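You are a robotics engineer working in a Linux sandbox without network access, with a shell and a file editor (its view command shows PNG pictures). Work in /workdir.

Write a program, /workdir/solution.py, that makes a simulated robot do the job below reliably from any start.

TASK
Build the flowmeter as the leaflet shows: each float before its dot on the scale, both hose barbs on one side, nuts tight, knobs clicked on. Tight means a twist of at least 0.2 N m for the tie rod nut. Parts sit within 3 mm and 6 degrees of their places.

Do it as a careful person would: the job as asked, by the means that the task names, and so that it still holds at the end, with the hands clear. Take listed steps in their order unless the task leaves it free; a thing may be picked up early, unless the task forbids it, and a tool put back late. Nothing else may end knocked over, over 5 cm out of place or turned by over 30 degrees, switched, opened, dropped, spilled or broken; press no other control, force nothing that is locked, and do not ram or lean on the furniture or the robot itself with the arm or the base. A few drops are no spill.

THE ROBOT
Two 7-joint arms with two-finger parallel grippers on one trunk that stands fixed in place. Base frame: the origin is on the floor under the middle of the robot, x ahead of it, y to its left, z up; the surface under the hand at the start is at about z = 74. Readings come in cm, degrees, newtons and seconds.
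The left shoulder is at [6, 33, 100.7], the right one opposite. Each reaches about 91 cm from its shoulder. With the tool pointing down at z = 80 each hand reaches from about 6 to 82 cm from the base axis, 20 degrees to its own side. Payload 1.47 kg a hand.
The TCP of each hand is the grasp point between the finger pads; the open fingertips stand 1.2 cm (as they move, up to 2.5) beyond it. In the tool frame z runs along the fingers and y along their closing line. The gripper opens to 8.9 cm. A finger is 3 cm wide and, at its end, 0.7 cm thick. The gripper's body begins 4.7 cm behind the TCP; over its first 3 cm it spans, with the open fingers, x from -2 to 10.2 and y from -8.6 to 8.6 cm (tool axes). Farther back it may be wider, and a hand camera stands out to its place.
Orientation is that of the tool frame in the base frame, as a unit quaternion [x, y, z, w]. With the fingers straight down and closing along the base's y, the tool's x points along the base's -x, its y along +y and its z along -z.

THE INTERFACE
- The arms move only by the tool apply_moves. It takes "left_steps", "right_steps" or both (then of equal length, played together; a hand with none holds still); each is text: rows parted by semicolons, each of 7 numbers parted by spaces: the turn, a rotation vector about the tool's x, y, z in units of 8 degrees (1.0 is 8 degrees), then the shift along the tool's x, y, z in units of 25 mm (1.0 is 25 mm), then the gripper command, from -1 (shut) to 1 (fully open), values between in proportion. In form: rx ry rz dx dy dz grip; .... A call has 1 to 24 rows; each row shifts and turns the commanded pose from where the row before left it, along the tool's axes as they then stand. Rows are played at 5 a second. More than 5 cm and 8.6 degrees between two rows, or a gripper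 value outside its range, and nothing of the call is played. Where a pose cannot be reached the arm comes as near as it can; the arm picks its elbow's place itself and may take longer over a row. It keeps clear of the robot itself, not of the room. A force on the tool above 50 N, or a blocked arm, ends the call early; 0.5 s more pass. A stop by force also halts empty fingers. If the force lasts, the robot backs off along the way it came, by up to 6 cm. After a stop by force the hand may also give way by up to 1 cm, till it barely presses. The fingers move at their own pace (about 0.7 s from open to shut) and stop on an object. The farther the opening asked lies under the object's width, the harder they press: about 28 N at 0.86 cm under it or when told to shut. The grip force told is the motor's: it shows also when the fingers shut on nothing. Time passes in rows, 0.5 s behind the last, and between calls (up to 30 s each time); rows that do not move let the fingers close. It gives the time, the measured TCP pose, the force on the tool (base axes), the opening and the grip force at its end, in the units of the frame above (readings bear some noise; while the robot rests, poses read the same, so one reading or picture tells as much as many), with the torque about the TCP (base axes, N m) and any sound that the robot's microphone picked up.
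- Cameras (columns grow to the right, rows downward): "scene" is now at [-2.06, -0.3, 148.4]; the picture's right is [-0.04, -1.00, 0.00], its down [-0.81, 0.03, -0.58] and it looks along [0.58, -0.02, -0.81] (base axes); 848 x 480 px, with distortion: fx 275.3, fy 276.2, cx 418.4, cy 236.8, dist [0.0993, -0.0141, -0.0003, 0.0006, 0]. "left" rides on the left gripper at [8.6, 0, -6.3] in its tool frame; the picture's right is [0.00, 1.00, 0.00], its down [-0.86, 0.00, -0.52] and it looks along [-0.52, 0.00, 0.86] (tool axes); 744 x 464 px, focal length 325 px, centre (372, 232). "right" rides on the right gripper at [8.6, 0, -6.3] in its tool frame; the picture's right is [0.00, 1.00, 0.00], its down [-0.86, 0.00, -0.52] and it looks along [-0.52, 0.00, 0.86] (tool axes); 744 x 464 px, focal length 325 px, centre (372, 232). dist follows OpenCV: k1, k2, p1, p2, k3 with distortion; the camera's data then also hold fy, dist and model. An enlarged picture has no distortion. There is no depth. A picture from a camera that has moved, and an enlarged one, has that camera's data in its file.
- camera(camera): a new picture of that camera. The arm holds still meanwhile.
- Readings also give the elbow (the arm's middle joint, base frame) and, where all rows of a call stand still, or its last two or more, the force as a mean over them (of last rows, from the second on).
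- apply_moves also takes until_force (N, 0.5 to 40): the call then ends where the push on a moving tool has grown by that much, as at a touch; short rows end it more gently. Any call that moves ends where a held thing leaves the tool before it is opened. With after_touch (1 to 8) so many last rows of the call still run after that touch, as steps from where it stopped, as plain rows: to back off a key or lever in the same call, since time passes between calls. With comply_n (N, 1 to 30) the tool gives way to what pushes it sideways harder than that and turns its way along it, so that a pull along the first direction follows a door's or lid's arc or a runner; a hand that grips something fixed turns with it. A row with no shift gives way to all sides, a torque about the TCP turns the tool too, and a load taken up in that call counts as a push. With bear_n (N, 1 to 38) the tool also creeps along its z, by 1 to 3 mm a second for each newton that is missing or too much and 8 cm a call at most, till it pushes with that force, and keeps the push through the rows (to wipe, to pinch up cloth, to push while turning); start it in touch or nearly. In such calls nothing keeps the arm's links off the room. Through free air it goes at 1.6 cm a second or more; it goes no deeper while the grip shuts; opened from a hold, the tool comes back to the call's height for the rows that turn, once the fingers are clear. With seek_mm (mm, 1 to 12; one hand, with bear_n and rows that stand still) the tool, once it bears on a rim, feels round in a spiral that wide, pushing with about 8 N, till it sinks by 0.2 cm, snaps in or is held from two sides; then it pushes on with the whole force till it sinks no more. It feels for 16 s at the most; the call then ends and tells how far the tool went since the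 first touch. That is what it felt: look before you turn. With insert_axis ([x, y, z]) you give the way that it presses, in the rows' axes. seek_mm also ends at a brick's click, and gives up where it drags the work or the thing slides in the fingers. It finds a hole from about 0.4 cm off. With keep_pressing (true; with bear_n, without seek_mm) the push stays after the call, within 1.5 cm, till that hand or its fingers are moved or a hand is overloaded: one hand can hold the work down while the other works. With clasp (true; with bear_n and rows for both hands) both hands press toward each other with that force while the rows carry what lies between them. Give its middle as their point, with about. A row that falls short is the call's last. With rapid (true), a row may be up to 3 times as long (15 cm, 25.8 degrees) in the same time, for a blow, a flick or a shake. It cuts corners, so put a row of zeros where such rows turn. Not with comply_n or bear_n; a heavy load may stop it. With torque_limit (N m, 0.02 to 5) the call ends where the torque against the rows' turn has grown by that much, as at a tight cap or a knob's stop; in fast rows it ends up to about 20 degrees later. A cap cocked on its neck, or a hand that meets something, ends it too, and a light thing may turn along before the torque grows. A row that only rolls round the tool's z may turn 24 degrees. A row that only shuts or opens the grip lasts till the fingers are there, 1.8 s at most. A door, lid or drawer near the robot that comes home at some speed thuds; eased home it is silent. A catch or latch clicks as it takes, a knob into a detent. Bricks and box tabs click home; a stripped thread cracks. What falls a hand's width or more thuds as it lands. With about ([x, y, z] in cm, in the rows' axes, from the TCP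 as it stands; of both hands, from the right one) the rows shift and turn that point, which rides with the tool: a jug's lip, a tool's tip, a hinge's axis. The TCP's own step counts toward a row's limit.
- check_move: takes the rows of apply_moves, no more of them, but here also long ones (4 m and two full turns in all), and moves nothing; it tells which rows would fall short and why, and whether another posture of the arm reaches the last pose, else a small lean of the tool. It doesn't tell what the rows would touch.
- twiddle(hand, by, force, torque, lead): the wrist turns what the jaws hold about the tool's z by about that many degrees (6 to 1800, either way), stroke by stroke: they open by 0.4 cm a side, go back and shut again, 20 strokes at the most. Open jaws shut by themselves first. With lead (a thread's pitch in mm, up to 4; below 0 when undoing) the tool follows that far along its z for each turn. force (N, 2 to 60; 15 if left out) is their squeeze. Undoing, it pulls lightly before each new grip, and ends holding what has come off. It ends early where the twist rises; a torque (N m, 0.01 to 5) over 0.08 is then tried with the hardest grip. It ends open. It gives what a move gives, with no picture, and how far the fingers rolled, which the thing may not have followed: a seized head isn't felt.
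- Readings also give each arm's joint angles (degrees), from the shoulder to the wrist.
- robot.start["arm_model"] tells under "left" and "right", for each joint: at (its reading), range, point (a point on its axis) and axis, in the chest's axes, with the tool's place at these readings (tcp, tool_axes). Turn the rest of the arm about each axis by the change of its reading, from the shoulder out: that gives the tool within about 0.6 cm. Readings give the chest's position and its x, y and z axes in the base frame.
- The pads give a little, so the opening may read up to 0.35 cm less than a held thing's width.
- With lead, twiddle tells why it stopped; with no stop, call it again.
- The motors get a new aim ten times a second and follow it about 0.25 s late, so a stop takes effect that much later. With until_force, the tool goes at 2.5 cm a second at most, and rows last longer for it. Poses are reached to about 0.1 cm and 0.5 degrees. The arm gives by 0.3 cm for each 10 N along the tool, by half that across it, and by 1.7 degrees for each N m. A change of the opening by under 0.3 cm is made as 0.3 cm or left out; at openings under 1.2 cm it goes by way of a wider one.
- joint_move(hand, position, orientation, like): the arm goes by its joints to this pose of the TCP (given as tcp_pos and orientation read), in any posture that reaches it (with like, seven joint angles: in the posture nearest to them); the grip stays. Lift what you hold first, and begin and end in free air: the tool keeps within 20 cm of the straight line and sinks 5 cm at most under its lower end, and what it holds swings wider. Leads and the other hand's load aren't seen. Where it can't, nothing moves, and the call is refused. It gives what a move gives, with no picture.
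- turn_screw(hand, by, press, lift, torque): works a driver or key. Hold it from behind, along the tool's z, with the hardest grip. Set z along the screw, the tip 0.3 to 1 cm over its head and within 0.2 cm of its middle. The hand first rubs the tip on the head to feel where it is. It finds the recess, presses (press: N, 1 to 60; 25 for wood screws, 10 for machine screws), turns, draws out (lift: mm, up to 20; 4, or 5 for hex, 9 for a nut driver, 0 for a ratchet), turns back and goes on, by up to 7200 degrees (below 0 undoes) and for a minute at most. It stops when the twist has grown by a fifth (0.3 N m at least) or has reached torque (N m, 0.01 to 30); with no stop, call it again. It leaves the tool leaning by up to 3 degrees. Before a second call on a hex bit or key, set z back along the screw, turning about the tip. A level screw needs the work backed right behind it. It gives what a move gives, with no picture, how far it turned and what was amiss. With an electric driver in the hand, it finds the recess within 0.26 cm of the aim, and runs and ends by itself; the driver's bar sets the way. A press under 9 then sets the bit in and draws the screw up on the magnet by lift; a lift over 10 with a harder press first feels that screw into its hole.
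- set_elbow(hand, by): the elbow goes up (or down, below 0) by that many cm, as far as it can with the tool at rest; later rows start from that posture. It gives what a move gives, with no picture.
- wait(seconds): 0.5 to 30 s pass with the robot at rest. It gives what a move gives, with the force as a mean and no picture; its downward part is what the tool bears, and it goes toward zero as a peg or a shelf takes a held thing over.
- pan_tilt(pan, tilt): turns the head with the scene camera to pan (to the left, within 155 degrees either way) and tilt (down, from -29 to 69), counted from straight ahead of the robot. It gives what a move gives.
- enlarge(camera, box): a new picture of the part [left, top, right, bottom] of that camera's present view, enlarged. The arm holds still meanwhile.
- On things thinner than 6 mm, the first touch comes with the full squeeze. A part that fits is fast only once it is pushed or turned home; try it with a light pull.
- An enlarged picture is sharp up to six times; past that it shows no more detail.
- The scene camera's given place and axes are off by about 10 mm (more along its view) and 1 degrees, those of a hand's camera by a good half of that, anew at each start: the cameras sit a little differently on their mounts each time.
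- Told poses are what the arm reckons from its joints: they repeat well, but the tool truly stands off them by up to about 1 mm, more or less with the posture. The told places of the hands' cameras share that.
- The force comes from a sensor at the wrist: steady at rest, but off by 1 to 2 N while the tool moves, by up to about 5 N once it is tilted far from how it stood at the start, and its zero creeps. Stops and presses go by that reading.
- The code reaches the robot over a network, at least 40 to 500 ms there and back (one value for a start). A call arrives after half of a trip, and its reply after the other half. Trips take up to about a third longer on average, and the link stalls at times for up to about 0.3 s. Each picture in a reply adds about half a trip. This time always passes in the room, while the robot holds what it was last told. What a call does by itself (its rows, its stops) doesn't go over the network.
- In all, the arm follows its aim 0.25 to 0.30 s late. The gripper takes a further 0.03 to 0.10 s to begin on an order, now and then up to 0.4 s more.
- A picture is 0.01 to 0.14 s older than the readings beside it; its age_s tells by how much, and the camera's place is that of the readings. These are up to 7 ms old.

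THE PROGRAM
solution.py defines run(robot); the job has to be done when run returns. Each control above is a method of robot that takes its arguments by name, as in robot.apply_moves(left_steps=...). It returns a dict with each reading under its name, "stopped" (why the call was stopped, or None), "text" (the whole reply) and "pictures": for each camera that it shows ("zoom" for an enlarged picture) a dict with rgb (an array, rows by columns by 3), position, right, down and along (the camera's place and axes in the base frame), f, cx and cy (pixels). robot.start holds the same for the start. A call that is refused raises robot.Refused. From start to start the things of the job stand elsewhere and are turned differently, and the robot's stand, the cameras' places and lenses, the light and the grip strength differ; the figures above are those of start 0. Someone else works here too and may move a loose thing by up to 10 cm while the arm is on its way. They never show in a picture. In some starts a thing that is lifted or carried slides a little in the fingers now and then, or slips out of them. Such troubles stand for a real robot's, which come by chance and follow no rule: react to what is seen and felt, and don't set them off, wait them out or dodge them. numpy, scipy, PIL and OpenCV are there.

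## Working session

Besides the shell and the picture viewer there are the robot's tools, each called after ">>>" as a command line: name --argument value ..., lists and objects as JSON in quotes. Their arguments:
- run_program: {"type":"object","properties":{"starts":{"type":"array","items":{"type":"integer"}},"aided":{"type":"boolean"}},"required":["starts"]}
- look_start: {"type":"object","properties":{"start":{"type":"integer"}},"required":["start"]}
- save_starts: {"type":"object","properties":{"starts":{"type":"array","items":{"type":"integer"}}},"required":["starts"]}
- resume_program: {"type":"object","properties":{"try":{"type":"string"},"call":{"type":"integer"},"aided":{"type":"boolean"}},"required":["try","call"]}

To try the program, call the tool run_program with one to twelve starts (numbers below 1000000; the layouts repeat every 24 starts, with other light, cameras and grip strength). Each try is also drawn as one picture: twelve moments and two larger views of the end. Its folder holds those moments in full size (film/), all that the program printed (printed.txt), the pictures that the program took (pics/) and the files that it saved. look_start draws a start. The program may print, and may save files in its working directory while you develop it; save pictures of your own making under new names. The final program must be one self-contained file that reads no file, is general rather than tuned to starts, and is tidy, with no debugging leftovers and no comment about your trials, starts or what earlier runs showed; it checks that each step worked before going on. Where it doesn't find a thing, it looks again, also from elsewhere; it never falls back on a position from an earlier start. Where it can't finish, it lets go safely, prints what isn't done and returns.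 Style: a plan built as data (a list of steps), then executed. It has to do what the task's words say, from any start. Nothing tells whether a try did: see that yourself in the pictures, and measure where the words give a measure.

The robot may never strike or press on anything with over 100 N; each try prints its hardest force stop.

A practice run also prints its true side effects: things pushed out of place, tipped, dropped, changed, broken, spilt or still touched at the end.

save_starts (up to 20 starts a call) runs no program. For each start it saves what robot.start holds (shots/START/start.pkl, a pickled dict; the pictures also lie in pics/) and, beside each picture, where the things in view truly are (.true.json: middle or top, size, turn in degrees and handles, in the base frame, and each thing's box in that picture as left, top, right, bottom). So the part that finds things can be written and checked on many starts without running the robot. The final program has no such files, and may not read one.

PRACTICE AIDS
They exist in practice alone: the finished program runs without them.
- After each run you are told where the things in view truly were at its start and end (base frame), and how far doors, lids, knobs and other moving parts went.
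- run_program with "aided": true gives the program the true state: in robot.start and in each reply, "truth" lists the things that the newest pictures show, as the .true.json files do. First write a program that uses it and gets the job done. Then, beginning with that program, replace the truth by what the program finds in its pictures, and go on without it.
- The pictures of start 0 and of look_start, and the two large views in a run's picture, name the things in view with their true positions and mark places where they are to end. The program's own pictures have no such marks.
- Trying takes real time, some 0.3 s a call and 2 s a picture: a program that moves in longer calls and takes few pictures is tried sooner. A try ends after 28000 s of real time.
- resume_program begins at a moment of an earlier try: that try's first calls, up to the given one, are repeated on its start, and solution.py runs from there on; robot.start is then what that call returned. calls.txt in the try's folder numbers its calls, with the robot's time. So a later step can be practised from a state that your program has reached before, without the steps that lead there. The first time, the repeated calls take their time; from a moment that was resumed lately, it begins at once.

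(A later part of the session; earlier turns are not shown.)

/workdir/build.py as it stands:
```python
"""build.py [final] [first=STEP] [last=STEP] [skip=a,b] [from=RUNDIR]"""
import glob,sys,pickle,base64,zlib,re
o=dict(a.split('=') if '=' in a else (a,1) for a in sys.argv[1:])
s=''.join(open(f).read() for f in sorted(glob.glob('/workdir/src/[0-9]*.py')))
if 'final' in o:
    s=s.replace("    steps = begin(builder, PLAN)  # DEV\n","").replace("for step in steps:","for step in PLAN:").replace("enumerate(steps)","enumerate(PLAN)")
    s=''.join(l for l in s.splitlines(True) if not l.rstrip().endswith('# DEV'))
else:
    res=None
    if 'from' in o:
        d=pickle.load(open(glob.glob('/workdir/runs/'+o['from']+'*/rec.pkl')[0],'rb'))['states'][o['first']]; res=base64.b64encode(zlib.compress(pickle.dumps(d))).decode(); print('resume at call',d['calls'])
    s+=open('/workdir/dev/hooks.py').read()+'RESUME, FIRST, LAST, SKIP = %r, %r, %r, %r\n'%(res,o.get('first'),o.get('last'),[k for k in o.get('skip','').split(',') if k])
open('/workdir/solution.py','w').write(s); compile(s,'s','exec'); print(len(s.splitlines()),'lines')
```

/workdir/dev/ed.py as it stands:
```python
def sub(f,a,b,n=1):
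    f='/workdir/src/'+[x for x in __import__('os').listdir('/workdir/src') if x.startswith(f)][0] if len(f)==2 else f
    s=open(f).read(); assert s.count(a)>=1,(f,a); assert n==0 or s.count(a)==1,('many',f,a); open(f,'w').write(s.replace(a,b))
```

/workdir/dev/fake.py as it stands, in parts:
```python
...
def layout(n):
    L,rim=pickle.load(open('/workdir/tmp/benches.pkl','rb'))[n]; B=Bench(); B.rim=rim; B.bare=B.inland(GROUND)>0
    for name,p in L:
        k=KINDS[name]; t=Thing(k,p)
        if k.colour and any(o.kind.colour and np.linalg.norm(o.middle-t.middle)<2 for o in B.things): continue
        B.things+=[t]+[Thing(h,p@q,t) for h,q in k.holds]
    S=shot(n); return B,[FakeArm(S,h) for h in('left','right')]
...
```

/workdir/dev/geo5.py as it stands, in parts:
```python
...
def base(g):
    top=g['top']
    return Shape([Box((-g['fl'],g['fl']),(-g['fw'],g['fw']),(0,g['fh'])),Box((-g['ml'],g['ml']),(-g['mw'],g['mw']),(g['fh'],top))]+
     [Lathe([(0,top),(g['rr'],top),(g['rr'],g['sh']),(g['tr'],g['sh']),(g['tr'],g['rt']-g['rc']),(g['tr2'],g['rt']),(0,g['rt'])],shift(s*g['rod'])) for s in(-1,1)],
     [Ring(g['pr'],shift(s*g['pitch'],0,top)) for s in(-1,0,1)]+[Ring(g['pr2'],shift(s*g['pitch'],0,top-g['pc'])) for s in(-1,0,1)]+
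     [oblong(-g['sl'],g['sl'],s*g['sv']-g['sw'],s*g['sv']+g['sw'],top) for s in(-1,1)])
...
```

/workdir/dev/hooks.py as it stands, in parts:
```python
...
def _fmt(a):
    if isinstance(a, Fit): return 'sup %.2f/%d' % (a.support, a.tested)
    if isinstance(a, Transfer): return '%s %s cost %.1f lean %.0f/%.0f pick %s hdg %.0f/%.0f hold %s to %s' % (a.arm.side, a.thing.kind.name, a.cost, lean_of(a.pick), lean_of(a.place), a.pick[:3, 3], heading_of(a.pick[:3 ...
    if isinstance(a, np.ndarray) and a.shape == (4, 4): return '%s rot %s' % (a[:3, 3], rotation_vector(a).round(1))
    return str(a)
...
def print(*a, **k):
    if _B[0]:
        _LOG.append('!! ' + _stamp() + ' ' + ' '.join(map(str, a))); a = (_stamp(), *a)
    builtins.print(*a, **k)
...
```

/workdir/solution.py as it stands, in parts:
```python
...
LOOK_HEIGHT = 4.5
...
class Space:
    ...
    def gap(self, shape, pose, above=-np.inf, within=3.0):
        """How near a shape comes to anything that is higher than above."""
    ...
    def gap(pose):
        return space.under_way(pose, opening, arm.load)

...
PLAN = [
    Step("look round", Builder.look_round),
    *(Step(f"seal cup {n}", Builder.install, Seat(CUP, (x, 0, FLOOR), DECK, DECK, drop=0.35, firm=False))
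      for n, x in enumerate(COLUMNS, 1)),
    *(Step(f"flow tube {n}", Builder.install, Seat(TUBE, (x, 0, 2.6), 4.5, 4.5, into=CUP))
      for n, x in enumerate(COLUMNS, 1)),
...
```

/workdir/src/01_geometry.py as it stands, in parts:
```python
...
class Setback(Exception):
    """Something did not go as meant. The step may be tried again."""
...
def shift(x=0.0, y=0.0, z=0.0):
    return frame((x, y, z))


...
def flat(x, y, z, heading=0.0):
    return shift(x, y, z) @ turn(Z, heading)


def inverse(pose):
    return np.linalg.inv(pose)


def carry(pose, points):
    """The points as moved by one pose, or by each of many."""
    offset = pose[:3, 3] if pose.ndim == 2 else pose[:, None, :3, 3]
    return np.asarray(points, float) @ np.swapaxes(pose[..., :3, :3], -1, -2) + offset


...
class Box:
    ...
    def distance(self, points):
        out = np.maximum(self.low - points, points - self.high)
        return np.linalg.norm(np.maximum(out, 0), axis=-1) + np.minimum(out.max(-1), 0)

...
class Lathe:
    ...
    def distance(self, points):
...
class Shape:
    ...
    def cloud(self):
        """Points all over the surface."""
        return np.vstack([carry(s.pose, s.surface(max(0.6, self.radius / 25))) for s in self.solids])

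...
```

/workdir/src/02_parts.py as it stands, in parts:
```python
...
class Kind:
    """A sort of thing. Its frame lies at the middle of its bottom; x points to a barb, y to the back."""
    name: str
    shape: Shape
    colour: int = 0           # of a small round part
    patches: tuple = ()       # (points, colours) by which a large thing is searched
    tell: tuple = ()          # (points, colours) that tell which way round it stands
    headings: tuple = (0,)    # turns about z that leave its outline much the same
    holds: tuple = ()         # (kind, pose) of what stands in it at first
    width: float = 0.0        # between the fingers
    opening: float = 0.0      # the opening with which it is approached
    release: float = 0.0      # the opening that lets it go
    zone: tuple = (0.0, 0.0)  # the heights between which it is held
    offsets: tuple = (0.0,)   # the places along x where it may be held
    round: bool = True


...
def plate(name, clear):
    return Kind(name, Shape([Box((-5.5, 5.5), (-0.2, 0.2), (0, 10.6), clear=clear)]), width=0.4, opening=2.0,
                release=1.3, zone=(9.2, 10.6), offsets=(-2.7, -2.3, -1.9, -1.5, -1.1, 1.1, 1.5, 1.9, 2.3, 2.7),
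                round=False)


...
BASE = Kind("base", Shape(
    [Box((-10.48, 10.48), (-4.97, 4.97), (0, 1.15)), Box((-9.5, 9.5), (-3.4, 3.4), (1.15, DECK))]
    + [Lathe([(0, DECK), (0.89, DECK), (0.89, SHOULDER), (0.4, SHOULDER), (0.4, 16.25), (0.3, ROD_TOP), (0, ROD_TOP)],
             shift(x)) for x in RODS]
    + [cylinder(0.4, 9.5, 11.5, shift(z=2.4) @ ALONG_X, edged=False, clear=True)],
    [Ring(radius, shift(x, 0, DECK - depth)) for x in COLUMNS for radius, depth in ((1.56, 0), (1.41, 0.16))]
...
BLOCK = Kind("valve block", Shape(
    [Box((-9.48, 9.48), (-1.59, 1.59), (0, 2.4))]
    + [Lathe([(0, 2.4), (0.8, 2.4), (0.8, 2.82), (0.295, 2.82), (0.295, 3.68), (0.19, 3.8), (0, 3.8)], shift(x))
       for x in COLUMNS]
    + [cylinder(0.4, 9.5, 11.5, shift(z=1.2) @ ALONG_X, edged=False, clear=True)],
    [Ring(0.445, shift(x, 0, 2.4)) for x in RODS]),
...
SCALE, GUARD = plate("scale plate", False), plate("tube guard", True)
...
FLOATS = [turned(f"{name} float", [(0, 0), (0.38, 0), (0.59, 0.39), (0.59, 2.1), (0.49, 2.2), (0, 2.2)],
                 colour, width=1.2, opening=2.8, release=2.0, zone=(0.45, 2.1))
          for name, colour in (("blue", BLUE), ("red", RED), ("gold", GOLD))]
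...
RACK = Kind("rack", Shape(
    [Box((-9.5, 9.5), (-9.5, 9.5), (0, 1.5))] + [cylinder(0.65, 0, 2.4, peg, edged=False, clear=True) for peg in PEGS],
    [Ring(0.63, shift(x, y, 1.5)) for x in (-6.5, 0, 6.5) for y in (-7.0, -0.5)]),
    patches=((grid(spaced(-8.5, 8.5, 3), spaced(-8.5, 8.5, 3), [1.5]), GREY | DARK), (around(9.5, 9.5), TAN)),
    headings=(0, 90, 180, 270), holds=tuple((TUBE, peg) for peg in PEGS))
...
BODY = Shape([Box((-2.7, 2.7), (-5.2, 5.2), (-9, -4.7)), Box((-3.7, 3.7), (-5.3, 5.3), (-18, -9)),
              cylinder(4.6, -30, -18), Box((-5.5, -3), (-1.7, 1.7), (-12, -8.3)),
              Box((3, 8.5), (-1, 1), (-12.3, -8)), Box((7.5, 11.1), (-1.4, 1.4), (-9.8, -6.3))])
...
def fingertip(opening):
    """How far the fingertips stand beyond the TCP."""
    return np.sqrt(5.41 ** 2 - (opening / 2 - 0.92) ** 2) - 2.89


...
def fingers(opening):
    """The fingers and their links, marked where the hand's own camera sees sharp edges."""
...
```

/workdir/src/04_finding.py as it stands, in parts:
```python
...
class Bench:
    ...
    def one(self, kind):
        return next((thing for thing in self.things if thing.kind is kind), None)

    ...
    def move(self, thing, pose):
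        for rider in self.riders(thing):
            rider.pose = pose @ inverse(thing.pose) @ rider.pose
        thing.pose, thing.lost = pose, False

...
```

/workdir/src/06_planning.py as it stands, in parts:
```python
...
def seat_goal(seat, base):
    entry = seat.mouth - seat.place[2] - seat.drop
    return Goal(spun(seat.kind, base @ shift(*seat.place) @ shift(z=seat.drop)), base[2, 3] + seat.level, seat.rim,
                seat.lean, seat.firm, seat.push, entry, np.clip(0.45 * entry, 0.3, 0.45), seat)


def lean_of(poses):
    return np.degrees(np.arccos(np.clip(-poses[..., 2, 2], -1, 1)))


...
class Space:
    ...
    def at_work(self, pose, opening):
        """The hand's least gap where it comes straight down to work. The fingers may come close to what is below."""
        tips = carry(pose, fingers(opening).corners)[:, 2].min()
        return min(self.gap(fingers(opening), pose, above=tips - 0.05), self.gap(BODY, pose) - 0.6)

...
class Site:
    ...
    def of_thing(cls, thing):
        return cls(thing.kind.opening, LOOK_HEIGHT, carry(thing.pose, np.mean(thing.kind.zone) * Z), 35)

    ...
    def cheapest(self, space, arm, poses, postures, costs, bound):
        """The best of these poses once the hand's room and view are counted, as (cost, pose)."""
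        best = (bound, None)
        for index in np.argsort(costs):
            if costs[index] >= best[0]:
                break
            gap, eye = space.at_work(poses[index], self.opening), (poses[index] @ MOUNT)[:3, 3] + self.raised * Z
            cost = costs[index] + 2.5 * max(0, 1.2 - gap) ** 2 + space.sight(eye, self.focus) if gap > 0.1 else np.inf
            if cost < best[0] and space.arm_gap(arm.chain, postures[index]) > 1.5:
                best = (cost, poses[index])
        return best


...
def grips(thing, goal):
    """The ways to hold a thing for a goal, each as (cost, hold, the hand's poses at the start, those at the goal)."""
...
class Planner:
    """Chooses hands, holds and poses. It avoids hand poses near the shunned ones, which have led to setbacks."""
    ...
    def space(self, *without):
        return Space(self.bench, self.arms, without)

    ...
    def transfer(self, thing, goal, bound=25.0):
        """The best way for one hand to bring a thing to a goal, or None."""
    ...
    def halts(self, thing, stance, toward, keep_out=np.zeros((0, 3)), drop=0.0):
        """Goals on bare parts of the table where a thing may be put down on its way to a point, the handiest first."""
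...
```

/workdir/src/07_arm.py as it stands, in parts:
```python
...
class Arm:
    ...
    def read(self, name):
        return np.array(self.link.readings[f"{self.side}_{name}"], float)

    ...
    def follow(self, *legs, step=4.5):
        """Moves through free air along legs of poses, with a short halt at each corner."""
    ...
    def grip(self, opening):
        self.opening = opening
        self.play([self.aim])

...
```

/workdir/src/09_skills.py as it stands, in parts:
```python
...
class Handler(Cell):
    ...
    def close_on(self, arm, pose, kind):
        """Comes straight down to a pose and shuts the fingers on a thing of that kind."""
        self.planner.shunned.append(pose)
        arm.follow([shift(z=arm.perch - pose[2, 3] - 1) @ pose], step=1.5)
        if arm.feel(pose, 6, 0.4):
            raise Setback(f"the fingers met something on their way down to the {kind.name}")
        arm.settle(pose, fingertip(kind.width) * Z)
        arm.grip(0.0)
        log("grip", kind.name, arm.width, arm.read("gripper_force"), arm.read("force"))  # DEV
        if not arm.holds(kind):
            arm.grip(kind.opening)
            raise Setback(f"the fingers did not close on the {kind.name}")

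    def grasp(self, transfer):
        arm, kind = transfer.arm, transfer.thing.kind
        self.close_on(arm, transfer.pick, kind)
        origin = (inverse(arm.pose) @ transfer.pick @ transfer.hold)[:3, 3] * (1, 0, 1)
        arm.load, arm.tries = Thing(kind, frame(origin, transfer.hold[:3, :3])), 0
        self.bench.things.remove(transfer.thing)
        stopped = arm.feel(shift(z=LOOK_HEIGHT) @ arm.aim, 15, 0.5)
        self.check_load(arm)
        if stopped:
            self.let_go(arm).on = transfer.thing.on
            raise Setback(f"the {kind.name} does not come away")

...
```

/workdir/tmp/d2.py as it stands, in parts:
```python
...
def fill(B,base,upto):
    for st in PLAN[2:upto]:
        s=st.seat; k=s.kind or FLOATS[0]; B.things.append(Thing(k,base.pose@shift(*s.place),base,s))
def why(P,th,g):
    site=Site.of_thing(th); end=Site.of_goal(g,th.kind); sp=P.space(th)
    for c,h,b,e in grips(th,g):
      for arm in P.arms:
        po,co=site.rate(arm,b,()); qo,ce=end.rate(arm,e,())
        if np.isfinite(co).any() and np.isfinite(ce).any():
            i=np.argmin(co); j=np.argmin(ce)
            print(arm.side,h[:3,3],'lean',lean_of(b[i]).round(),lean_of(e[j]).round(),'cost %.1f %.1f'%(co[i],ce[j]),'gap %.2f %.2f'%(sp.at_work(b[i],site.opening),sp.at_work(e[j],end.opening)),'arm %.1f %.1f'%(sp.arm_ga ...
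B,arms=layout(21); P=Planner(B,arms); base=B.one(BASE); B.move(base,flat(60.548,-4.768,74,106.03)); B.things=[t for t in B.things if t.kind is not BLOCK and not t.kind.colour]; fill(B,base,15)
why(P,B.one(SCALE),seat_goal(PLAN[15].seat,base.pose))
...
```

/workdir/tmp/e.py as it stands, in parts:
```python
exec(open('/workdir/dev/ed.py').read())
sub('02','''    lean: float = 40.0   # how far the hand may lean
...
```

View /workdir/tmp/m.png

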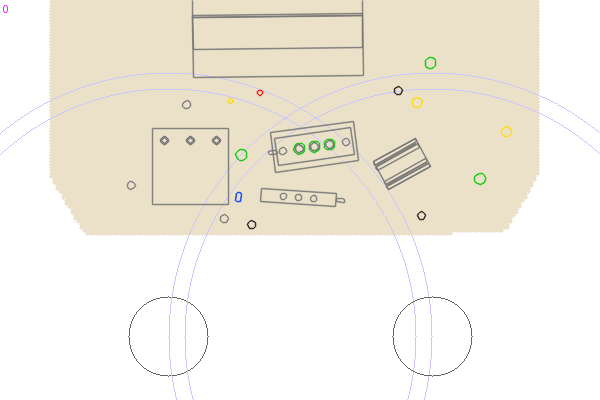

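```bash
cd /workdir && python - <<'E'
exec(open('dev/ed.py').read())
sub('02','release=1.3, zone=(9.2','release=1.0, zone=(9.2')
sub('02','colour, width=1.2, opening=2.8, release=2.0','colour, width=1.2, opening=2.3, release=2.0')
E
(python dev/t3.py 0 all &  python dev/t3.py 21 17 all; wait)
```

```text
21 26s clear block | clear cup | tow 20 l30 (1468->205) | clear cup | clear stop | tow 14 r23 (205->95) | tow 14 r23 (95->0) | seal cup 1:r 23/23 6.5  | seal cup 2:r 8/8 3.3  | seal cup 3:r 23/23 7.2  | flow tube 1:l 15/15 3.2  | flow tube 2:l 15/15 3.7  | flow tube 3:l 7/8 5.4  | float 1:l 7/8 2.9  | float 2:l 8/8 2.9  | float 3:l 30/30 4.6  | stop 1:r 0/0 2.3  | stop 2:l 7/8 3.2  | stop 3:l 0/0 2.8  | tube guard:r 0/0 5.5  | scale plate:FAIL | valve block:l 0/0 3.1  | nut 1:r 0/0 1.6  | nut 2:r 0/0 2.1  | knob 1:r 0/0 1.1  | knob 2:r 0/0 1.2  | knob 3:r 0/0 1.9 
0 35s seal cup 1:r 23/23 6.2  | seal cup 2:r 7/7 3.4  | seal cup 3:r 30/30 8.1  | flow tube 1:l 0/0 2.1  | flow tube 2:l 0/0 1.3  | flow tube 3:l 0/0 2.4  | float 1:FAIL | float 2:l 0/0 1.9  | float 3:l 0/0 1.6  | stop 1:r 0/0 2.5  | stop 2:l 0/0 2.4  | stop 3:l 0/0 2.5  | tube guard:r 0/0 3.8  | scale plate:r 0/0 3.2  | valve block:r 0/0 2.0  | nut 1:r 0/0 1.6  | nut 2:r 0/0 1.6  | knob 1:r 0/0 1.7  | knob 2:r 0/0 1.7  | knob 3:r 0/0 2.3 
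17 15s seal cup 1:l 23/23 6.5  | seal cup 2:r 8/8 3.4  | seal cup 3:r 23/23 7.3  | flow tube 1:r 0/0 1.8  | flow tube 2:l 0/0 1.8  | flow tube 3:l 0/0 2.3  | float 1:r 8/8 3.0  | float 2:r 0/0 1.6  | float 3:l 0/0 2.3  | stop 1:r 0/0 2.3  | stop 2:l 0/0 2.4  | stop 3:[r 60/30 7.9 2s]r 52/38 10.9  | tube guard:r 0/0 3.7  | scale plate:r 0/0 2.9  | valve block:r 0/0 2.4  | nut 1:r 0/0 1.6  | nut 2:r 0/0 2.4  | knob 1:r 0/0 1.7  | knob 2:l 0/0 1.8  | knob 3:l 0/0 1.1 
```

```bash
cd /workdir && cat > tmp/d3.py <<'E'
s=open('/workdir/tmp/d2.py').read(); exec(s[:s.index('B,arms=layout(21)')])
B,arms=layout(0); P=Planner(B,arms); base=B.one(BASE); fill(B,base,8); th=B.one(FLOATS[0]); g=seat_goal(replace(PLAN[8].seat,kind=FLOATS[0]),base.pose)
why(P,th,g)
print(th.pose, B.one(RACK).pose)
for h in list(P.halts(th,90,base.middle))[:1]:
    why(P,th,h)
B,arms=layout(21); P=Planner(B,arms); base=B.one(BASE); B.move(base,flat(60.548,-4.768,74,106.03)); B.things=[t for t in B.things if t.kind is not BLOCK and not t.kind.colour]; fill(B,base,15)
th=B.one(SCALE); g=seat_goal(PLAN[15].seat,base.pose); print(_fmt(P.transfer(th,g)))
E
python tmp/d3.py
```

```text
left [0.127 0.    3.656] lean 45.0 45.0 cost 3.9 5.3 gap 0.01 0.38 arm 13.5 13.5
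right [0.127 0.    3.656] lean 45.0 45.0 cost 3.2 5.2 gap 0.01 -0.58 arm 13.5 13.5
left [-0.456  0.     3.64 ] lean 60.0 30.0 cost 5.2 2.9 gap -0.07 0.38 arm 9.2 13.5
right [-0.456  0.     3.64 ] lean 60.0 30.0 cost 4.9 2.8 gap -0.07 -0.17 arm 13.5 13.5
left [0.481 0.    3.597] lean 60.0 30.0 cost 4.9 2.6 gap -4.25 0.02 arm 9.2 13.5
right [0.481 0.    3.597] lean 60.0 30.0 cost 4.5 2.7 gap -4.25 0.36 arm 13.5 13.5
left [-0.127  0.     3.656] lean 45.0 45.0 cost 3.7 5.0 gap -0.90 0.02 arm 13.5 13.5
right [-0.127  0.     3.656] lean 45.0 45.0 cost 3.0 5.3 gap -0.90 0.36 arm 13.5 13.5
[[-0.    -0.07  -0.998 41.997]
 [ 0.    -0.998  0.07  15.423]
 [-1.     0.     0.    74.6  ]
 [ 0.     0.     0.     1.   ]] [[ 0.001  1.     0.    48.5  ]
 [-1.     0.001  0.    27.493]
 [ 0.     0.     1.    74.   ]
 [ 0.     0.     0.     1.   ]]
left [1.731 0.    1.432] lean 60.0 60.0 cost 3.8 8.7 gap -4.25 -4.26 arm 5.1 13.3
left [1.676 0.    1.853] lean 45.0 45.0 cost 2.4 5.3 gap -1.19 -0.91 arm 8.1 13.5
left [1.769 0.    1.859] lean 38.0 38.0 cost 1.9 4.0 gap -0.35 0.78 arm 9.4 13.5
right [1.769 0.    1.859] lean 38.0 38.0 cost 3.9 3.8 gap -0.35 0.62 arm 4.4 9.7
left [1.716 0.    1.982] lean 30.0 30.0 cost 1.5 2.9 gap 0.01 1.16 arm 10.9 13.5
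right [1.716 0.    1.982] lean 30.0 30.0 cost 2.6 2.8 gap 0.01 1.04 arm 6.0 12.0
left [1.755 0.    2.043] lean 23.0 23.0 cost 1.2 2.0 gap 0.01 1.26 arm 12.8 13.5
right [1.755 0.    2.043] lean 23.0 23.0 cost 1.6 1.9 gap 0.01 1.43 arm 8.0 11.9
left [1.739 0.    2.045] lean 15.0 15.0 cost 1.0 1.4 gap -0.03 0.32 arm 13.5 13.1
right [1.739 0.    2.045] lean 15.0 15.0 cost 1.1 1.3 gap -0.03 1.57 arm 9.9 12.1
left [1.665 0.    2.13 ] lean 7.0 7.0 cost 0.9 0.9 gap -0.07 -1.70 arm 13.5 11.6
right [1.665 0.    2.13 ] lean 7.0 7.0 cost 0.9 1.0 gap -0.07 1.72 arm 11.8 12.7
left [1.25  0.    2.351] lean 0.0 0.0 cost 0.8 0.7 gap -0.07 -1.42 arm 13.5 12.0
right [1.25  0.    2.351] lean 0.0 0.0 cost 0.7 0.7 gap -0.07 1.32 arm 13.4 11.9
left [0.864 0.    2.463] lean 8.0 8.0 cost 1.1 1.0 gap -0.03 -1.07 arm 13.5 11.8
right [0.864 0.    2.463] lean 8.0 8.0 cost 0.9 1.1 gap -0.03 0.82 arm 13.5 11.4
left [0.048 0.    2.523] lean 15.0 15.0 cost 1.5 1.4 gap 0.01 0.03 arm 13.5 11.1
right [0.048 0.    2.523] lean 15.0 15.0 cost 1.1 1.6 gap 0.01 0.09 arm 13.5 11.1
left [-0.323  0.     2.637] lean 23.0 23.0 cost 2.3 2.0 gap 0.01 1.42 arm 13.5 10.8
right [-0.323  0.     2.637] lean 23.0 23.0 cost 1.4 2.3 gap 0.01 1.42 arm 13.5 11.8
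left [-0.503  0.     2.682] lean 30.0 30.0 cost 3.4 3.0 gap 0.01 -1.73 arm 13.5 6.8
right [-0.503  0.     2.682] lean 30.0 30.0 cost 1.9 3.2 gap 0.01 1.13 arm 13.5 11.8
left [-0.619  0.     2.742] lean 38.0 38.0 cost 3.1 4.2 gap 0.01 -2.06 arm 13.5 4.7
right [-0.619  0.     2.742] lean 38.0 38.0 cost 2.5 4.4 gap 0.01 0.79 arm 13.5 10.0
left [-0.757  0.     2.772] lean 45.0 45.0 cost 3.9 5.6 gap 0.01 -3.69 arm 13.5 2.4
right [-0.757  0.     2.772] lean 45.0 45.0 cost 3.2 5.7 gap 0.01 0.35 arm 13.5 7.8
left [-0.956  0.     2.774] lean 60.0 60.0 cost 5.1 9.1 gap 0.02 -4.19 arm 9.3 -2.2
left [0.956 0.    2.774] lean 60.0 60.0 cost 4.8 8.8 gap -4.25 -4.26 arm 9.3 -2.2
right [0.956 0.    2.774] lean 60.0 60.0 cost 4.5 8.4 gap -4.25 -4.26 arm 13.5 4.9
left [0.757 0.    2.772] lean 45.0 45.0 cost 3.7 5.4 gap -0.90 -3.69 arm 13.5 2.4
right [0.757 0.    2.772] lean 45.0 45.0 cost 3.0 5.0 gap -0.90 -4.26 arm 13.5 3.8
left [0.619 0.    2.742] lean 38.0 38.0 cost 3.0 4.1 gap 0.01 -2.06 arm 13.5 4.7
right [0.619 0.    2.742] lean 38.0 38.0 cost 2.4 3.7 gap 0.01 -3.27 arm 13.5 4.9
left [0.417 0.    2.732] lean 30.0 30.0 cost 3.2 2.9 gap 0.01 -2.78 arm 13.5 6.4
right [0.417 0.    2.732] lean 30.0 30.0 cost 1.9 2.6 gap 0.01 -2.78 arm 13.5 6.2
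left [0.415 0.    2.598] lean 22.0 22.0 cost 2.3 2.0 gap 0.01 -1.99 arm 13.5 8.5
right [0.415 0.    2.598] lean 22.0 22.0 cost 1.5 1.8 gap 0.01 -1.99 arm 13.5 8.0
left [-0.048  0.     2.523] lean 15.0 15.0 cost 1.7 1.4 gap 0.01 -1.88 arm 13.5 9.7
right [-0.048  0.     2.523] lean 15.0 15.0 cost 1.2 1.2 gap 0.01 -1.88 arm 13.5 9.8
left [-0.864  0.     2.463] lean 8.0 8.0 cost 1.7 0.9 gap -0.03 -1.72 arm 13.5 11.5
right [-0.864  0.     2.463] lean 8.0 8.0 cost 1.0 0.9 gap -0.03 -1.67 arm 13.5 11.4
right [-1.25   0.     2.351] lean 0.0 0.0 cost 0.8 0.6 gap -0.07 -1.84 arm 13.4 12.0
right [-1.665  0.     2.13 ] lean 8.0 8.0 cost 1.1 1.0 gap -0.07 -1.60 arm 11.8 11.5
right [-1.739  0.     2.045] lean 15.0 15.0 cost 1.3 1.4 gap -0.03 -0.40 arm 9.9 11.6
right [-1.755  0.     2.043] lean 23.0 23.0 cost 1.9 2.1 gap 0.01 0.94 arm 8.0 11.6
right [-1.716  0.     1.982] lean 30.0 30.0 cost 2.9 3.1 gap 0.01 1.16 arm 6.0 12.1
right [-1.769  0.     1.859] lean 38.0 38.0 cost 4.2 4.2 gap 0.02 1.16 arm 4.4 11.6
None
```

```bash
cd /workdir && python - <<'E'
exec(open('dev/ed.py').read())
sub('02','colour, width=1.2, opening=2.3, release=2.0','colour, width=1.2, opening=2.6, release=1.8')
sub('06','return cls(thing.kind.opening, LOOK_HEIGHT','return cls(thing.kind.release, LOOK_HEIGHT')
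sub('09',"""        arm, kind = transfer.arm, transfer.thing.kind
        self.close_on(""","""        arm, kind = transfer.arm, transfer.thing.kind
        if self.planner.space(transfer.thing).at_work(transfer.pick, kind.opening) < 0.4:
            arm.grip(kind.release)
        self.close_on(""")
sub('09',"""        self.planner.shunned.append(pose)
        arm.follow([shift(z=arm.perch""","""        self.planner.shunned.append(pose)
        opening = arm.opening
        arm.follow([shift(z=arm.perch""")
sub('09',"""            arm.grip(kind.opening)
            raise Setback(f"the fingers did not close""","""            arm.grip(opening)
            raise Setback(f"the fingers did not close""")
sub('02',"    release: float = 0.0      # the opening that lets it go","    release: float = 0.0      # the opening that lets it go, and approaches it where room is short")
E
cat > tmp/d3.py <<'E'
s=open('/workdir/tmp/d2.py').read(); exec(s[:s.index('B,arms=layout(21)')])
B,arms=layout(0); P=Planner(B,arms); base=B.one(BASE); fill(B,base,8); th=B.one(FLOATS[0]); g=seat_goal(replace(PLAN[8].seat,kind=FLOATS[0]),base.pose)
print(_fmt(P.transfer(th,g)))
B,arms=layout(21); P=Planner(B,arms); base=B.one(BASE); B.move(base,flat(60.548,-4.768,74,106.03)); B.things=[t for t in B.things if t.kind is not BLOCK and not t.kind.colour]; fill(B,base,15)
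th=B.one(SCALE); g=seat_goal(PLAN[15].seat,base.pose); print(_fmt(P.transfer(th,g)),_fmt(P.transfer(th,g,100)))
why(P,th,g)
E
python tmp/d3.py | grep -v 'lean [34]'
```

```text
right blue float cost 14.0 lean 60/30 pick [39.08  15.627 76.815] hdg -4/158 hold [-0.456  0.     3.64 ] to [51.944 -6.428 89.424]
None None
right [-0.35   0.    11.736] lean 16.0 15.0 cost 5.2 1.5 gap 2.19 -0.02 arm 13.5 13.5
right [ 0.037  0.    11.839] lean 16.0 15.0 cost 5.2 1.5 gap 2.19 -0.15 arm 13.5 13.5
right [-5.917  0.     9.911] lean 23.0 22.0 cost 5.5 2.1 gap 2.05 0.09 arm 13.5 13.5
right [-5.548  0.    10.064] lean 23.0 22.0 cost 5.4 2.1 gap 2.05 -0.02 arm 13.5 13.5
right [-5.178  0.    10.217] lean 23.0 22.0 cost 5.4 2.1 gap 2.04 -0.15 arm 13.5 13.5
right [-4.808  0.    10.37 ] lean 23.0 22.0 cost 5.4 2.1 gap 2.05 -0.15 arm 13.5 13.5
right [-2.776  0.    11.212] lean 23.0 22.0 cost 5.4 2.1 gap 2.06 -0.02 arm 13.5 13.5
right [-2.406  0.    11.365] lean 23.0 22.0 cost 5.4 2.1 gap 2.05 0.09 arm 13.5 13.5
right [-2.037  0.    11.518] lean 23.0 22.0 cost 5.4 2.2 gap 2.04 -0.02 arm 13.5 13.5
right [-1.667  0.    11.671] lean 23.0 22.0 cost 5.4 2.2 gap 2.05 -0.15 arm 13.5 13.5
right [-1.298  0.    11.824] lean 23.0 22.0 cost 5.4 2.2 gap 2.05 -0.16 arm 13.5 13.5
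right [5.917 0.    9.911] lean 23.0 23.0 cost 5.4 2.0 gap 2.05 0.09 arm 13.5 13.5
right [ 5.548  0.    10.064] lean 23.0 23.0 cost 5.4 2.0 gap 2.05 -0.02 arm 13.5 13.5
right [ 5.178  0.    10.217] lean 23.0 23.0 cost 5.4 2.0 gap 2.04 -0.15 arm 13.5 13.5
right [ 4.808  0.    10.37 ] lean 23.0 23.0 cost 5.4 2.0 gap 2.05 -0.15 arm 13.5 13.5
right [ 2.776 -0.    11.212] lean 23.0 23.0 cost 5.3 2.0 gap 2.06 -0.02 arm 13.5 13.5
right [ 2.406 -0.    11.365] lean 23.0 23.0 cost 5.3 2.0 gap 2.05 0.09 arm 13.5 13.5
right [ 2.037 -0.    11.518] lean 23.0 23.0 cost 5.3 2.0 gap 2.04 -0.02 arm 13.5 13.5
right [ 1.667 -0.    11.671] lean 23.0 23.0 cost 5.3 2.0 gap 2.05 -0.15 arm 13.5 13.5
right [ 1.298 -0.    11.824] lean 23.0 23.0 cost 5.3 2.1 gap 2.05 -0.16 arm 13.5 13.5
right [ 0.35  -0.    11.736] lean 16.0 15.0 cost 5.2 1.4 gap 2.19 -0.02 arm 13.5 13.5
right [-0.037 -0.    11.839] lean 16.0 15.0 cost 5.2 1.4 gap 2.19 -0.15 arm 13.5 13.5
```

```bash
cd /workdir && cat > tmp/d3.py <<'E'
s=open('/workdir/tmp/d2.py').read(); exec(s[:s.index('B,arms=layout(21)')])
B,arms=layout(21); P=Planner(B,arms); base=B.one(BASE); B.move(base,flat(60.548,-4.768,74,106.03)); B.things=[t for t in B.things if t.kind is not BLOCK and not t.kind.colour]; fill(B,base,15)
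th=B.one(SCALE); g=seat_goal(PLAN[15].seat,base.pose); sp=P.space(th)
for c,h,b,e in grips(th,g):
    if lean_of(e[0])>25 or h[0,0]>0: continue
    p=e[0]; F=fingers(1.0); q=carry(inverse(p),sp.cloud); d=np.array([F.distance(q,[s]) for s in F.solids]); k,i=np.unravel_index(d.argmin(),d.shape)
    print(lean_of(p).round(),h[:3,3],'tip',carry(inverse(base.pose)@p,fingertip(1)*Z),'solid',k,'%.2f'%d.min(),'pt',carry(inverse(base.pose),sp.cloud[i]),'body %.2f'%sp.gap(BODY,p))
E
python tmp/d3.py
```

```text
23.0 [ 1.298  0.    11.824] tip [-2.368  2.7   11.307] solid 1 -0.15 pt [-3.8  1.  13.1] body 0.44
23.0 [ 1.667  0.    11.671] tip [-1.968  2.7   11.307] solid 1 -0.15 pt [-3.8  1.  14. ] body 0.64
23.0 [ 2.037  0.    11.518] tip [-1.568  2.7   11.307] solid 1 -0.02 pt [-3.3    0.866 13.55 ] body 0.98
23.0 [ 2.406  0.    11.365] tip [-1.168  2.7   11.307] solid 1 0.09 pt [-3.3    0.866 14.   ] body 1.35
23.0 [ 2.776  0.    11.212] tip [-0.768  2.7   11.307] solid 1 -0.02 pt [-0.5    0.866 12.567] body 1.72
23.0 [ 4.808  0.    10.37 ] tip [ 1.432  2.7   11.307] solid 1 -0.15 pt [ 0.   1.  13.1] body 1.21
23.0 [ 5.178  0.    10.217] tip [ 1.832  2.7   11.307] solid 1 -0.15 pt [ 0.  1. 14.] body 1.04
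23.0 [ 5.548  0.    10.064] tip [ 2.232  2.7   11.307] solid 1 -0.02 pt [ 0.5    0.866 13.55 ] body 0.96
23.0 [5.917 0.    9.911] tip [ 2.632  2.7   11.307] solid 1 0.09 pt [ 0.5    0.866 14.   ] body 0.92
23.0 [6.287 0.    9.758] tip [ 3.032  2.7   11.307] solid 1 -0.02 pt [ 3.3    0.866 12.567] body 0.90
15.0 [-0.037  0.    11.839] tip [-2.452  2.7   11.208] solid 1 -0.15 pt [-3.8   1.   13.55] body 1.24
15.0 [ 0.35   0.    11.736] tip [-2.052  2.7   11.208] solid 1 -0.02 pt [-3.3    0.866 13.1  ] body 1.52
15.0 [ 0.736  0.    11.632] tip [-1.652  2.7   11.208] solid 1 0.02 pt [-3.3    0.866 14.   ] body 1.85
15.0 [ 1.122  0.    11.529] tip [-1.252  2.7   11.208] solid 1 0.23 pt [-0.5    0.866 12.567] body 2.20
15.0 [ 1.509  0.    11.425] tip [-0.852  2.7   11.208] solid 1 -0.02 pt [-0.5    0.866 12.567] body 2.57
15.0 [ 3.634  0.    10.856] tip [ 1.348  2.7   11.208] solid 1 -0.15 pt [ 0.    1.   13.55] body 1.61
15.0 [ 4.02   0.    10.752] tip [ 1.748  2.7   11.208] solid 1 -0.02 pt [ 0.5    0.866 13.1  ] body 1.54
15.0 [ 4.406  0.    10.649] tip [ 2.148  2.7   11.208] solid 1 0.02 pt [ 0.5    0.866 14.   ] body 1.46
15.0 [ 4.793  0.    10.545] tip [ 2.548  2.7   11.208] solid 1 0.23 pt [ 3.3    0.866 12.567] body 1.39
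15.0 [ 5.179  0.    10.442] tip [ 2.948  2.7   11.208] solid 1 -0.02 pt [ 3.3    0.866 12.567] body 1.32
8.0 [-1.411  0.    11.824] tip [-2.616  2.7   11.256] solid 1 -0.03 pt [-3.8  1.  14. ] body 2.13
8.0 [-1.015  0.    11.772] tip [-2.216  2.7   11.256] solid 1 -0.02 pt [-3.3    0.866 13.55 ] body 2.42
8.0 [-0.618  0.    11.719] tip [-1.816  2.7   11.256] solid 1 0.26 pt [-3.3    0.866 14.   ] body 2.74
8.0 [-0.222  0.    11.667] tip [-1.416  2.7   11.256] solid 1 0.23 pt [-0.5    0.866 12.567] body 3.00
8.0 [ 0.175  0.    11.615] tip [-1.016  2.7   11.256] solid 1 -0.02 pt [-0.5    0.866 12.567] body 3.00
8.0 [ 2.356  0.    11.328] tip [ 1.184  2.7   11.256] solid 1 -0.03 pt [ 0.  1. 14.] body 2.60
8.0 [ 2.753  0.    11.276] tip [ 1.584  2.7   11.256] solid 1 -0.02 pt [ 0.5    0.866 13.55 ] body 2.56
8.0 [ 3.149  0.    11.223] tip [ 1.984  2.7   11.256] solid 1 0.26 pt [ 0.5    0.866 14.   ] body 2.51
8.0 [ 3.546  0.    11.171] tip [ 2.384  2.7   11.256] solid 1 0.23 pt [ 3.3    0.866 12.567] body 2.46
8.0 [ 3.942  0.    11.119] tip [ 2.784  2.7   11.256] solid 1 -0.02 pt [ 3.3    0.866 12.567] body 2.41
0.0 [-2.7   0.   11.56] tip [-2.7    2.7   11.256] solid 1 -0.02 pt [-3.3    0.866 12.567] body 3.00
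0.0 [-2.3   0.   11.56] tip [-2.3    2.7   11.256] solid 1 0.15 pt [-3.3    0.866 12.567] body 3.00
0.0 [-1.9   0.   11.56] tip [-1.9    2.7   11.256] solid 1 0.40 pt [-2.934  0.5   12.567] body 3.00
0.0 [-1.5   0.   11.56] tip [-1.5    2.7   11.256] solid 1 0.15 pt [-0.5    0.866 12.567] body 3.00
0.0 [-1.1   0.   11.56] tip [-1.1    2.7   11.256] solid 1 -0.02 pt [-0.5    0.866 12.567] body 3.00
0.0 [ 1.1   0.   11.56] tip [ 1.1    2.7   11.256] solid 1 -0.02 pt [ 0.5    0.866 12.567] body 3.00
0.0 [ 1.5   0.   11.56] tip [ 1.5    2.7   11.256] solid 1 0.15 pt [ 0.5    0.866 12.567] body 3.00
0.0 [ 1.9   0.   11.56] tip [ 1.9    2.7   11.256] solid 1 0.40 pt [ 2.934  0.5   12.567] body 3.00
0.0 [ 2.3   0.   11.56] tip [ 2.3    2.7   11.256] solid 1 0.15 pt [ 3.3    0.866 12.567] body 3.00
0.0 [ 2.7   0.   11.56] tip [ 2.7    2.7   11.256] solid 1 -0.02 pt [ 3.3    0.866 12.567] body 3.00
7.0 [-3.942  0.    11.119] tip [-2.784  2.7   11.256] solid 1 -0.02 pt [-3.3    0.866 12.567] body 3.00
7.0 [-3.546  0.    11.171] tip [-2.384  2.7   11.256] solid 1 0.23 pt [-3.3    0.866 12.567] body 3.00
7.0 [-3.149  0.    11.223] tip [-1.984  2.7   11.256] solid 1 0.26 pt [-0.5    0.866 14.   ] body 3.00
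7.0 [-2.753  0.    11.276] tip [-1.584  2.7   11.256] solid 1 -0.02 pt [-0.5    0.866 13.55 ] body 3.00
7.0 [-2.356  0.    11.328] tip [-1.184  2.7   11.256] solid 1 -0.03 pt [ 0.  1. 14.] body 3.00
7.0 [-0.175  0.    11.615] tip [ 1.016  2.7   11.256] solid 1 -0.02 pt [ 0.5    0.866 12.567] body 3.00
7.0 [ 0.222  0.    11.667] tip [ 1.416  2.7   11.256] solid 1 0.23 pt [ 0.5    0.866 12.567] body 3.00
7.0 [ 0.618  0.    11.719] tip [ 1.816  2.7   11.256] solid 1 0.26 pt [ 3.3    0.866 14.   ] body 2.74
7.0 [ 1.015  0.    11.772] tip [ 2.216  2.7   11.256] solid 1 -0.02 pt [ 3.3    0.866 13.55 ] body 2.42
7.0 [ 1.411  0.    11.824] tip [ 2.616  2.7   11.256] solid 1 -0.03 pt [ 3.8  1.  14. ] body 2.13
15.0 [-5.179  0.    10.442] tip [-2.948  2.7   11.208] solid 1 -0.02 pt [-3.3    0.866 12.567] body 3.00
15.0 [-4.793  0.    10.545] tip [-2.548  2.7   11.208] solid 1 0.23 pt [-3.3    0.866 12.567] body 3.00
15.0 [-4.406  0.    10.649] tip [-2.148  2.7   11.208] solid 1 0.02 pt [-0.5    0.866 14.   ] body 3.00
15.0 [-4.02   0.    10.752] tip [-1.748  2.7   11.208] solid 1 -0.02 pt [-0.5    0.866 13.1  ] body 3.00
15.0 [-3.634  0.    10.856] tip [-1.348  2.7   11.208] solid 1 -0.15 pt [ 0.    1.   13.55] body 3.00
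15.0 [-1.509  0.    11.425] tip [ 0.852  2.7   11.208] solid 1 -0.02 pt [ 0.5    0.866 12.567] body 2.57
15.0 [-1.122  0.    11.529] tip [ 1.252  2.7   11.208] solid 1 0.23 pt [ 0.5    0.866 12.567] body 2.20
15.0 [-0.736  0.    11.632] tip [ 1.652  2.7   11.208] solid 1 0.02 pt [ 3.3    0.866 14.   ] body 1.85
15.0 [-0.35   0.    11.736] tip [ 2.052  2.7   11.208] solid 1 -0.02 pt [ 3.3    0.866 13.1  ] body 1.52
15.0 [ 0.037  0.    11.839] tip [ 2.452  2.7   11.208] solid 1 -0.15 pt [ 3.8   1.   13.55] body 1.24
22.0 [-6.287  0.     9.758] tip [-3.032  2.7   11.307] solid 1 -0.02 pt [-3.3    0.866 12.567] body 2.84
22.0 [-5.917  0.     9.911] tip [-2.632  2.7   11.307] solid 1 0.09 pt [-0.5    0.866 14.   ] body 2.76
22.0 [-5.548  0.    10.064] tip [-2.232  2.7   11.307] solid 1 -0.02 pt [-0.5    0.866 13.55 ] body 2.73
22.0 [-5.178  0.    10.217] tip [-1.832  2.7   11.307] solid 1 -0.15 pt [ 0.  1. 14.] body 2.73
22.0 [-4.808  0.    10.37 ] tip [-1.432  2.7   11.307] solid 1 -0.15 pt [ 0.   1.  13.1] body 2.73
22.0 [-2.776  0.    11.212] tip [ 0.768  2.7   11.307] solid 1 -0.02 pt [ 0.5    0.866 12.567] body 1.72
22.0 [-2.406  0.    11.365] tip [ 1.168  2.7   11.307] solid 1 0.09 pt [ 3.3    0.866 14.   ] body 1.35
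22.0 [-2.037  0.    11.518] tip [ 1.568  2.7   11.307] solid 1 -0.02 pt [ 3.3    0.866 13.55 ] body 0.98
22.0 [-1.667  0.    11.671] tip [ 1.968  2.7   11.307] solid 1 -0.15 pt [ 3.8  1.  14. ] body 0.64
22.0 [-1.298  0.    11.824] tip [ 2.368  2.7   11.307] solid 1 -0.15 pt [ 3.8  1.  13.1] body 0.44
```

```bash
cd /workdir && python - <<'E'
exec(open('dev/ed.py').read())
sub('06','if gap > 0.1 else np.inf','if gap > 0.05 else np.inf')
E
python build.py; python -m pyflakes solution.py 2>&1 | head; cat > dev/lint.py <<'E'
import ast,builtins,sys,re,symtable
src=open(sys.argv[1] if len(sys.argv)>1 else '/workdir/solution.py').read()
top=symtable.symtable(src,'s','exec'); G={s.get_name() for s in top.get_symbols() if s.is_assigned() or s.is_imported() or s.is_namespace()}
used=set()
def walk(t):
    for s in t.get_symbols():
        if s.is_referenced() and (s.is_global() or t is top):
            used.add(s.get_name())
            if s.get_name() not in G and not hasattr(builtins,s.get_name()): print('undefined',s.get_name(),'in',t.get_name())
        if t.get_type()=='function' and s.is_local() and not s.is_referenced() and not s.is_parameter() and not s.get_name().startswith(('_','.')) and not any(s.get_name() in [x.get_name() for x in c.get_symbols()] for c in t.get_children()): print('unused local',s.get_name(),'in',t.get_name())
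    for c in t.get_children(): walk(c)
walk(top); print('unused globals',sorted(G-used))
tree=ast.parse(src); attrs={n.attr for n in ast.walk(tree) if isinstance(n,ast.Attribute) and isinstance(n.ctx,ast.Load)}
defs=set()
for c in ast.walk(tree):
    if isinstance(c,ast.ClassDef):
        for n in c.body:
            if isinstance(n,ast.FunctionDef): defs.add(n.name)
            if isinstance(n,ast.AnnAssign): defs.add(n.target.id)
    if isinstance(c,ast.Attribute) and isinstance(c.ctx,ast.Store): defs.add(c.attr)
print('unused members',sorted(d for d in defs-attrs if not d.startswith('__')))
own={n.attr for n in ast.walk(tree) if isinstance(n,ast.Attribute) and isinstance(n.ctx,ast.Load) and not (isinstance(n.value,ast.Name) and n.value.id in('np','cv2','Rotation','time','pickle','copy','builtins','base64','zlib','traceback'))}
import numpy as np
print('unknown attrs',sorted(a for a in own-defs if not any(hasattr(t,a) for t in(np.ndarray,list,dict,str,set,np.linalg,np.ufunc))))
for i,l in enumerate(src.split('\n'),1):
    if len(l)>120 and 'DEV' not in l and '# DEV hooks' not in '\n'.join(src.split('\n')[:i]): print('long',i,len(l))
E
python dev/lint.py
```

```text
2169 lines
python3.13: No module named pyflakes
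unused local corners in edges
unused local moved in joined
unused local at in fingers
unused local heights in likely_poses
unused local score in likely_poses
unused local view in likely_poses
unused local hue in blobs
unused local area in blobs
unused local spot in examine
unused local seen in read_scale
unused local others in locate
unused local column in __init__
unused local rise in climb
unused local column in transfer
unused local x in course
unused local bearing in course
unused local others in refit
unused local seats in _dump
unused local ix in _dump
unused local o in _load
unused globals ['Ring']
unused members []
unknown attrs ['Refused', 'as_matrix', 'as_rotvec', 'equations', 'query', 'start', 'write']
long 426 121
long 945 121
long 1958 121
```

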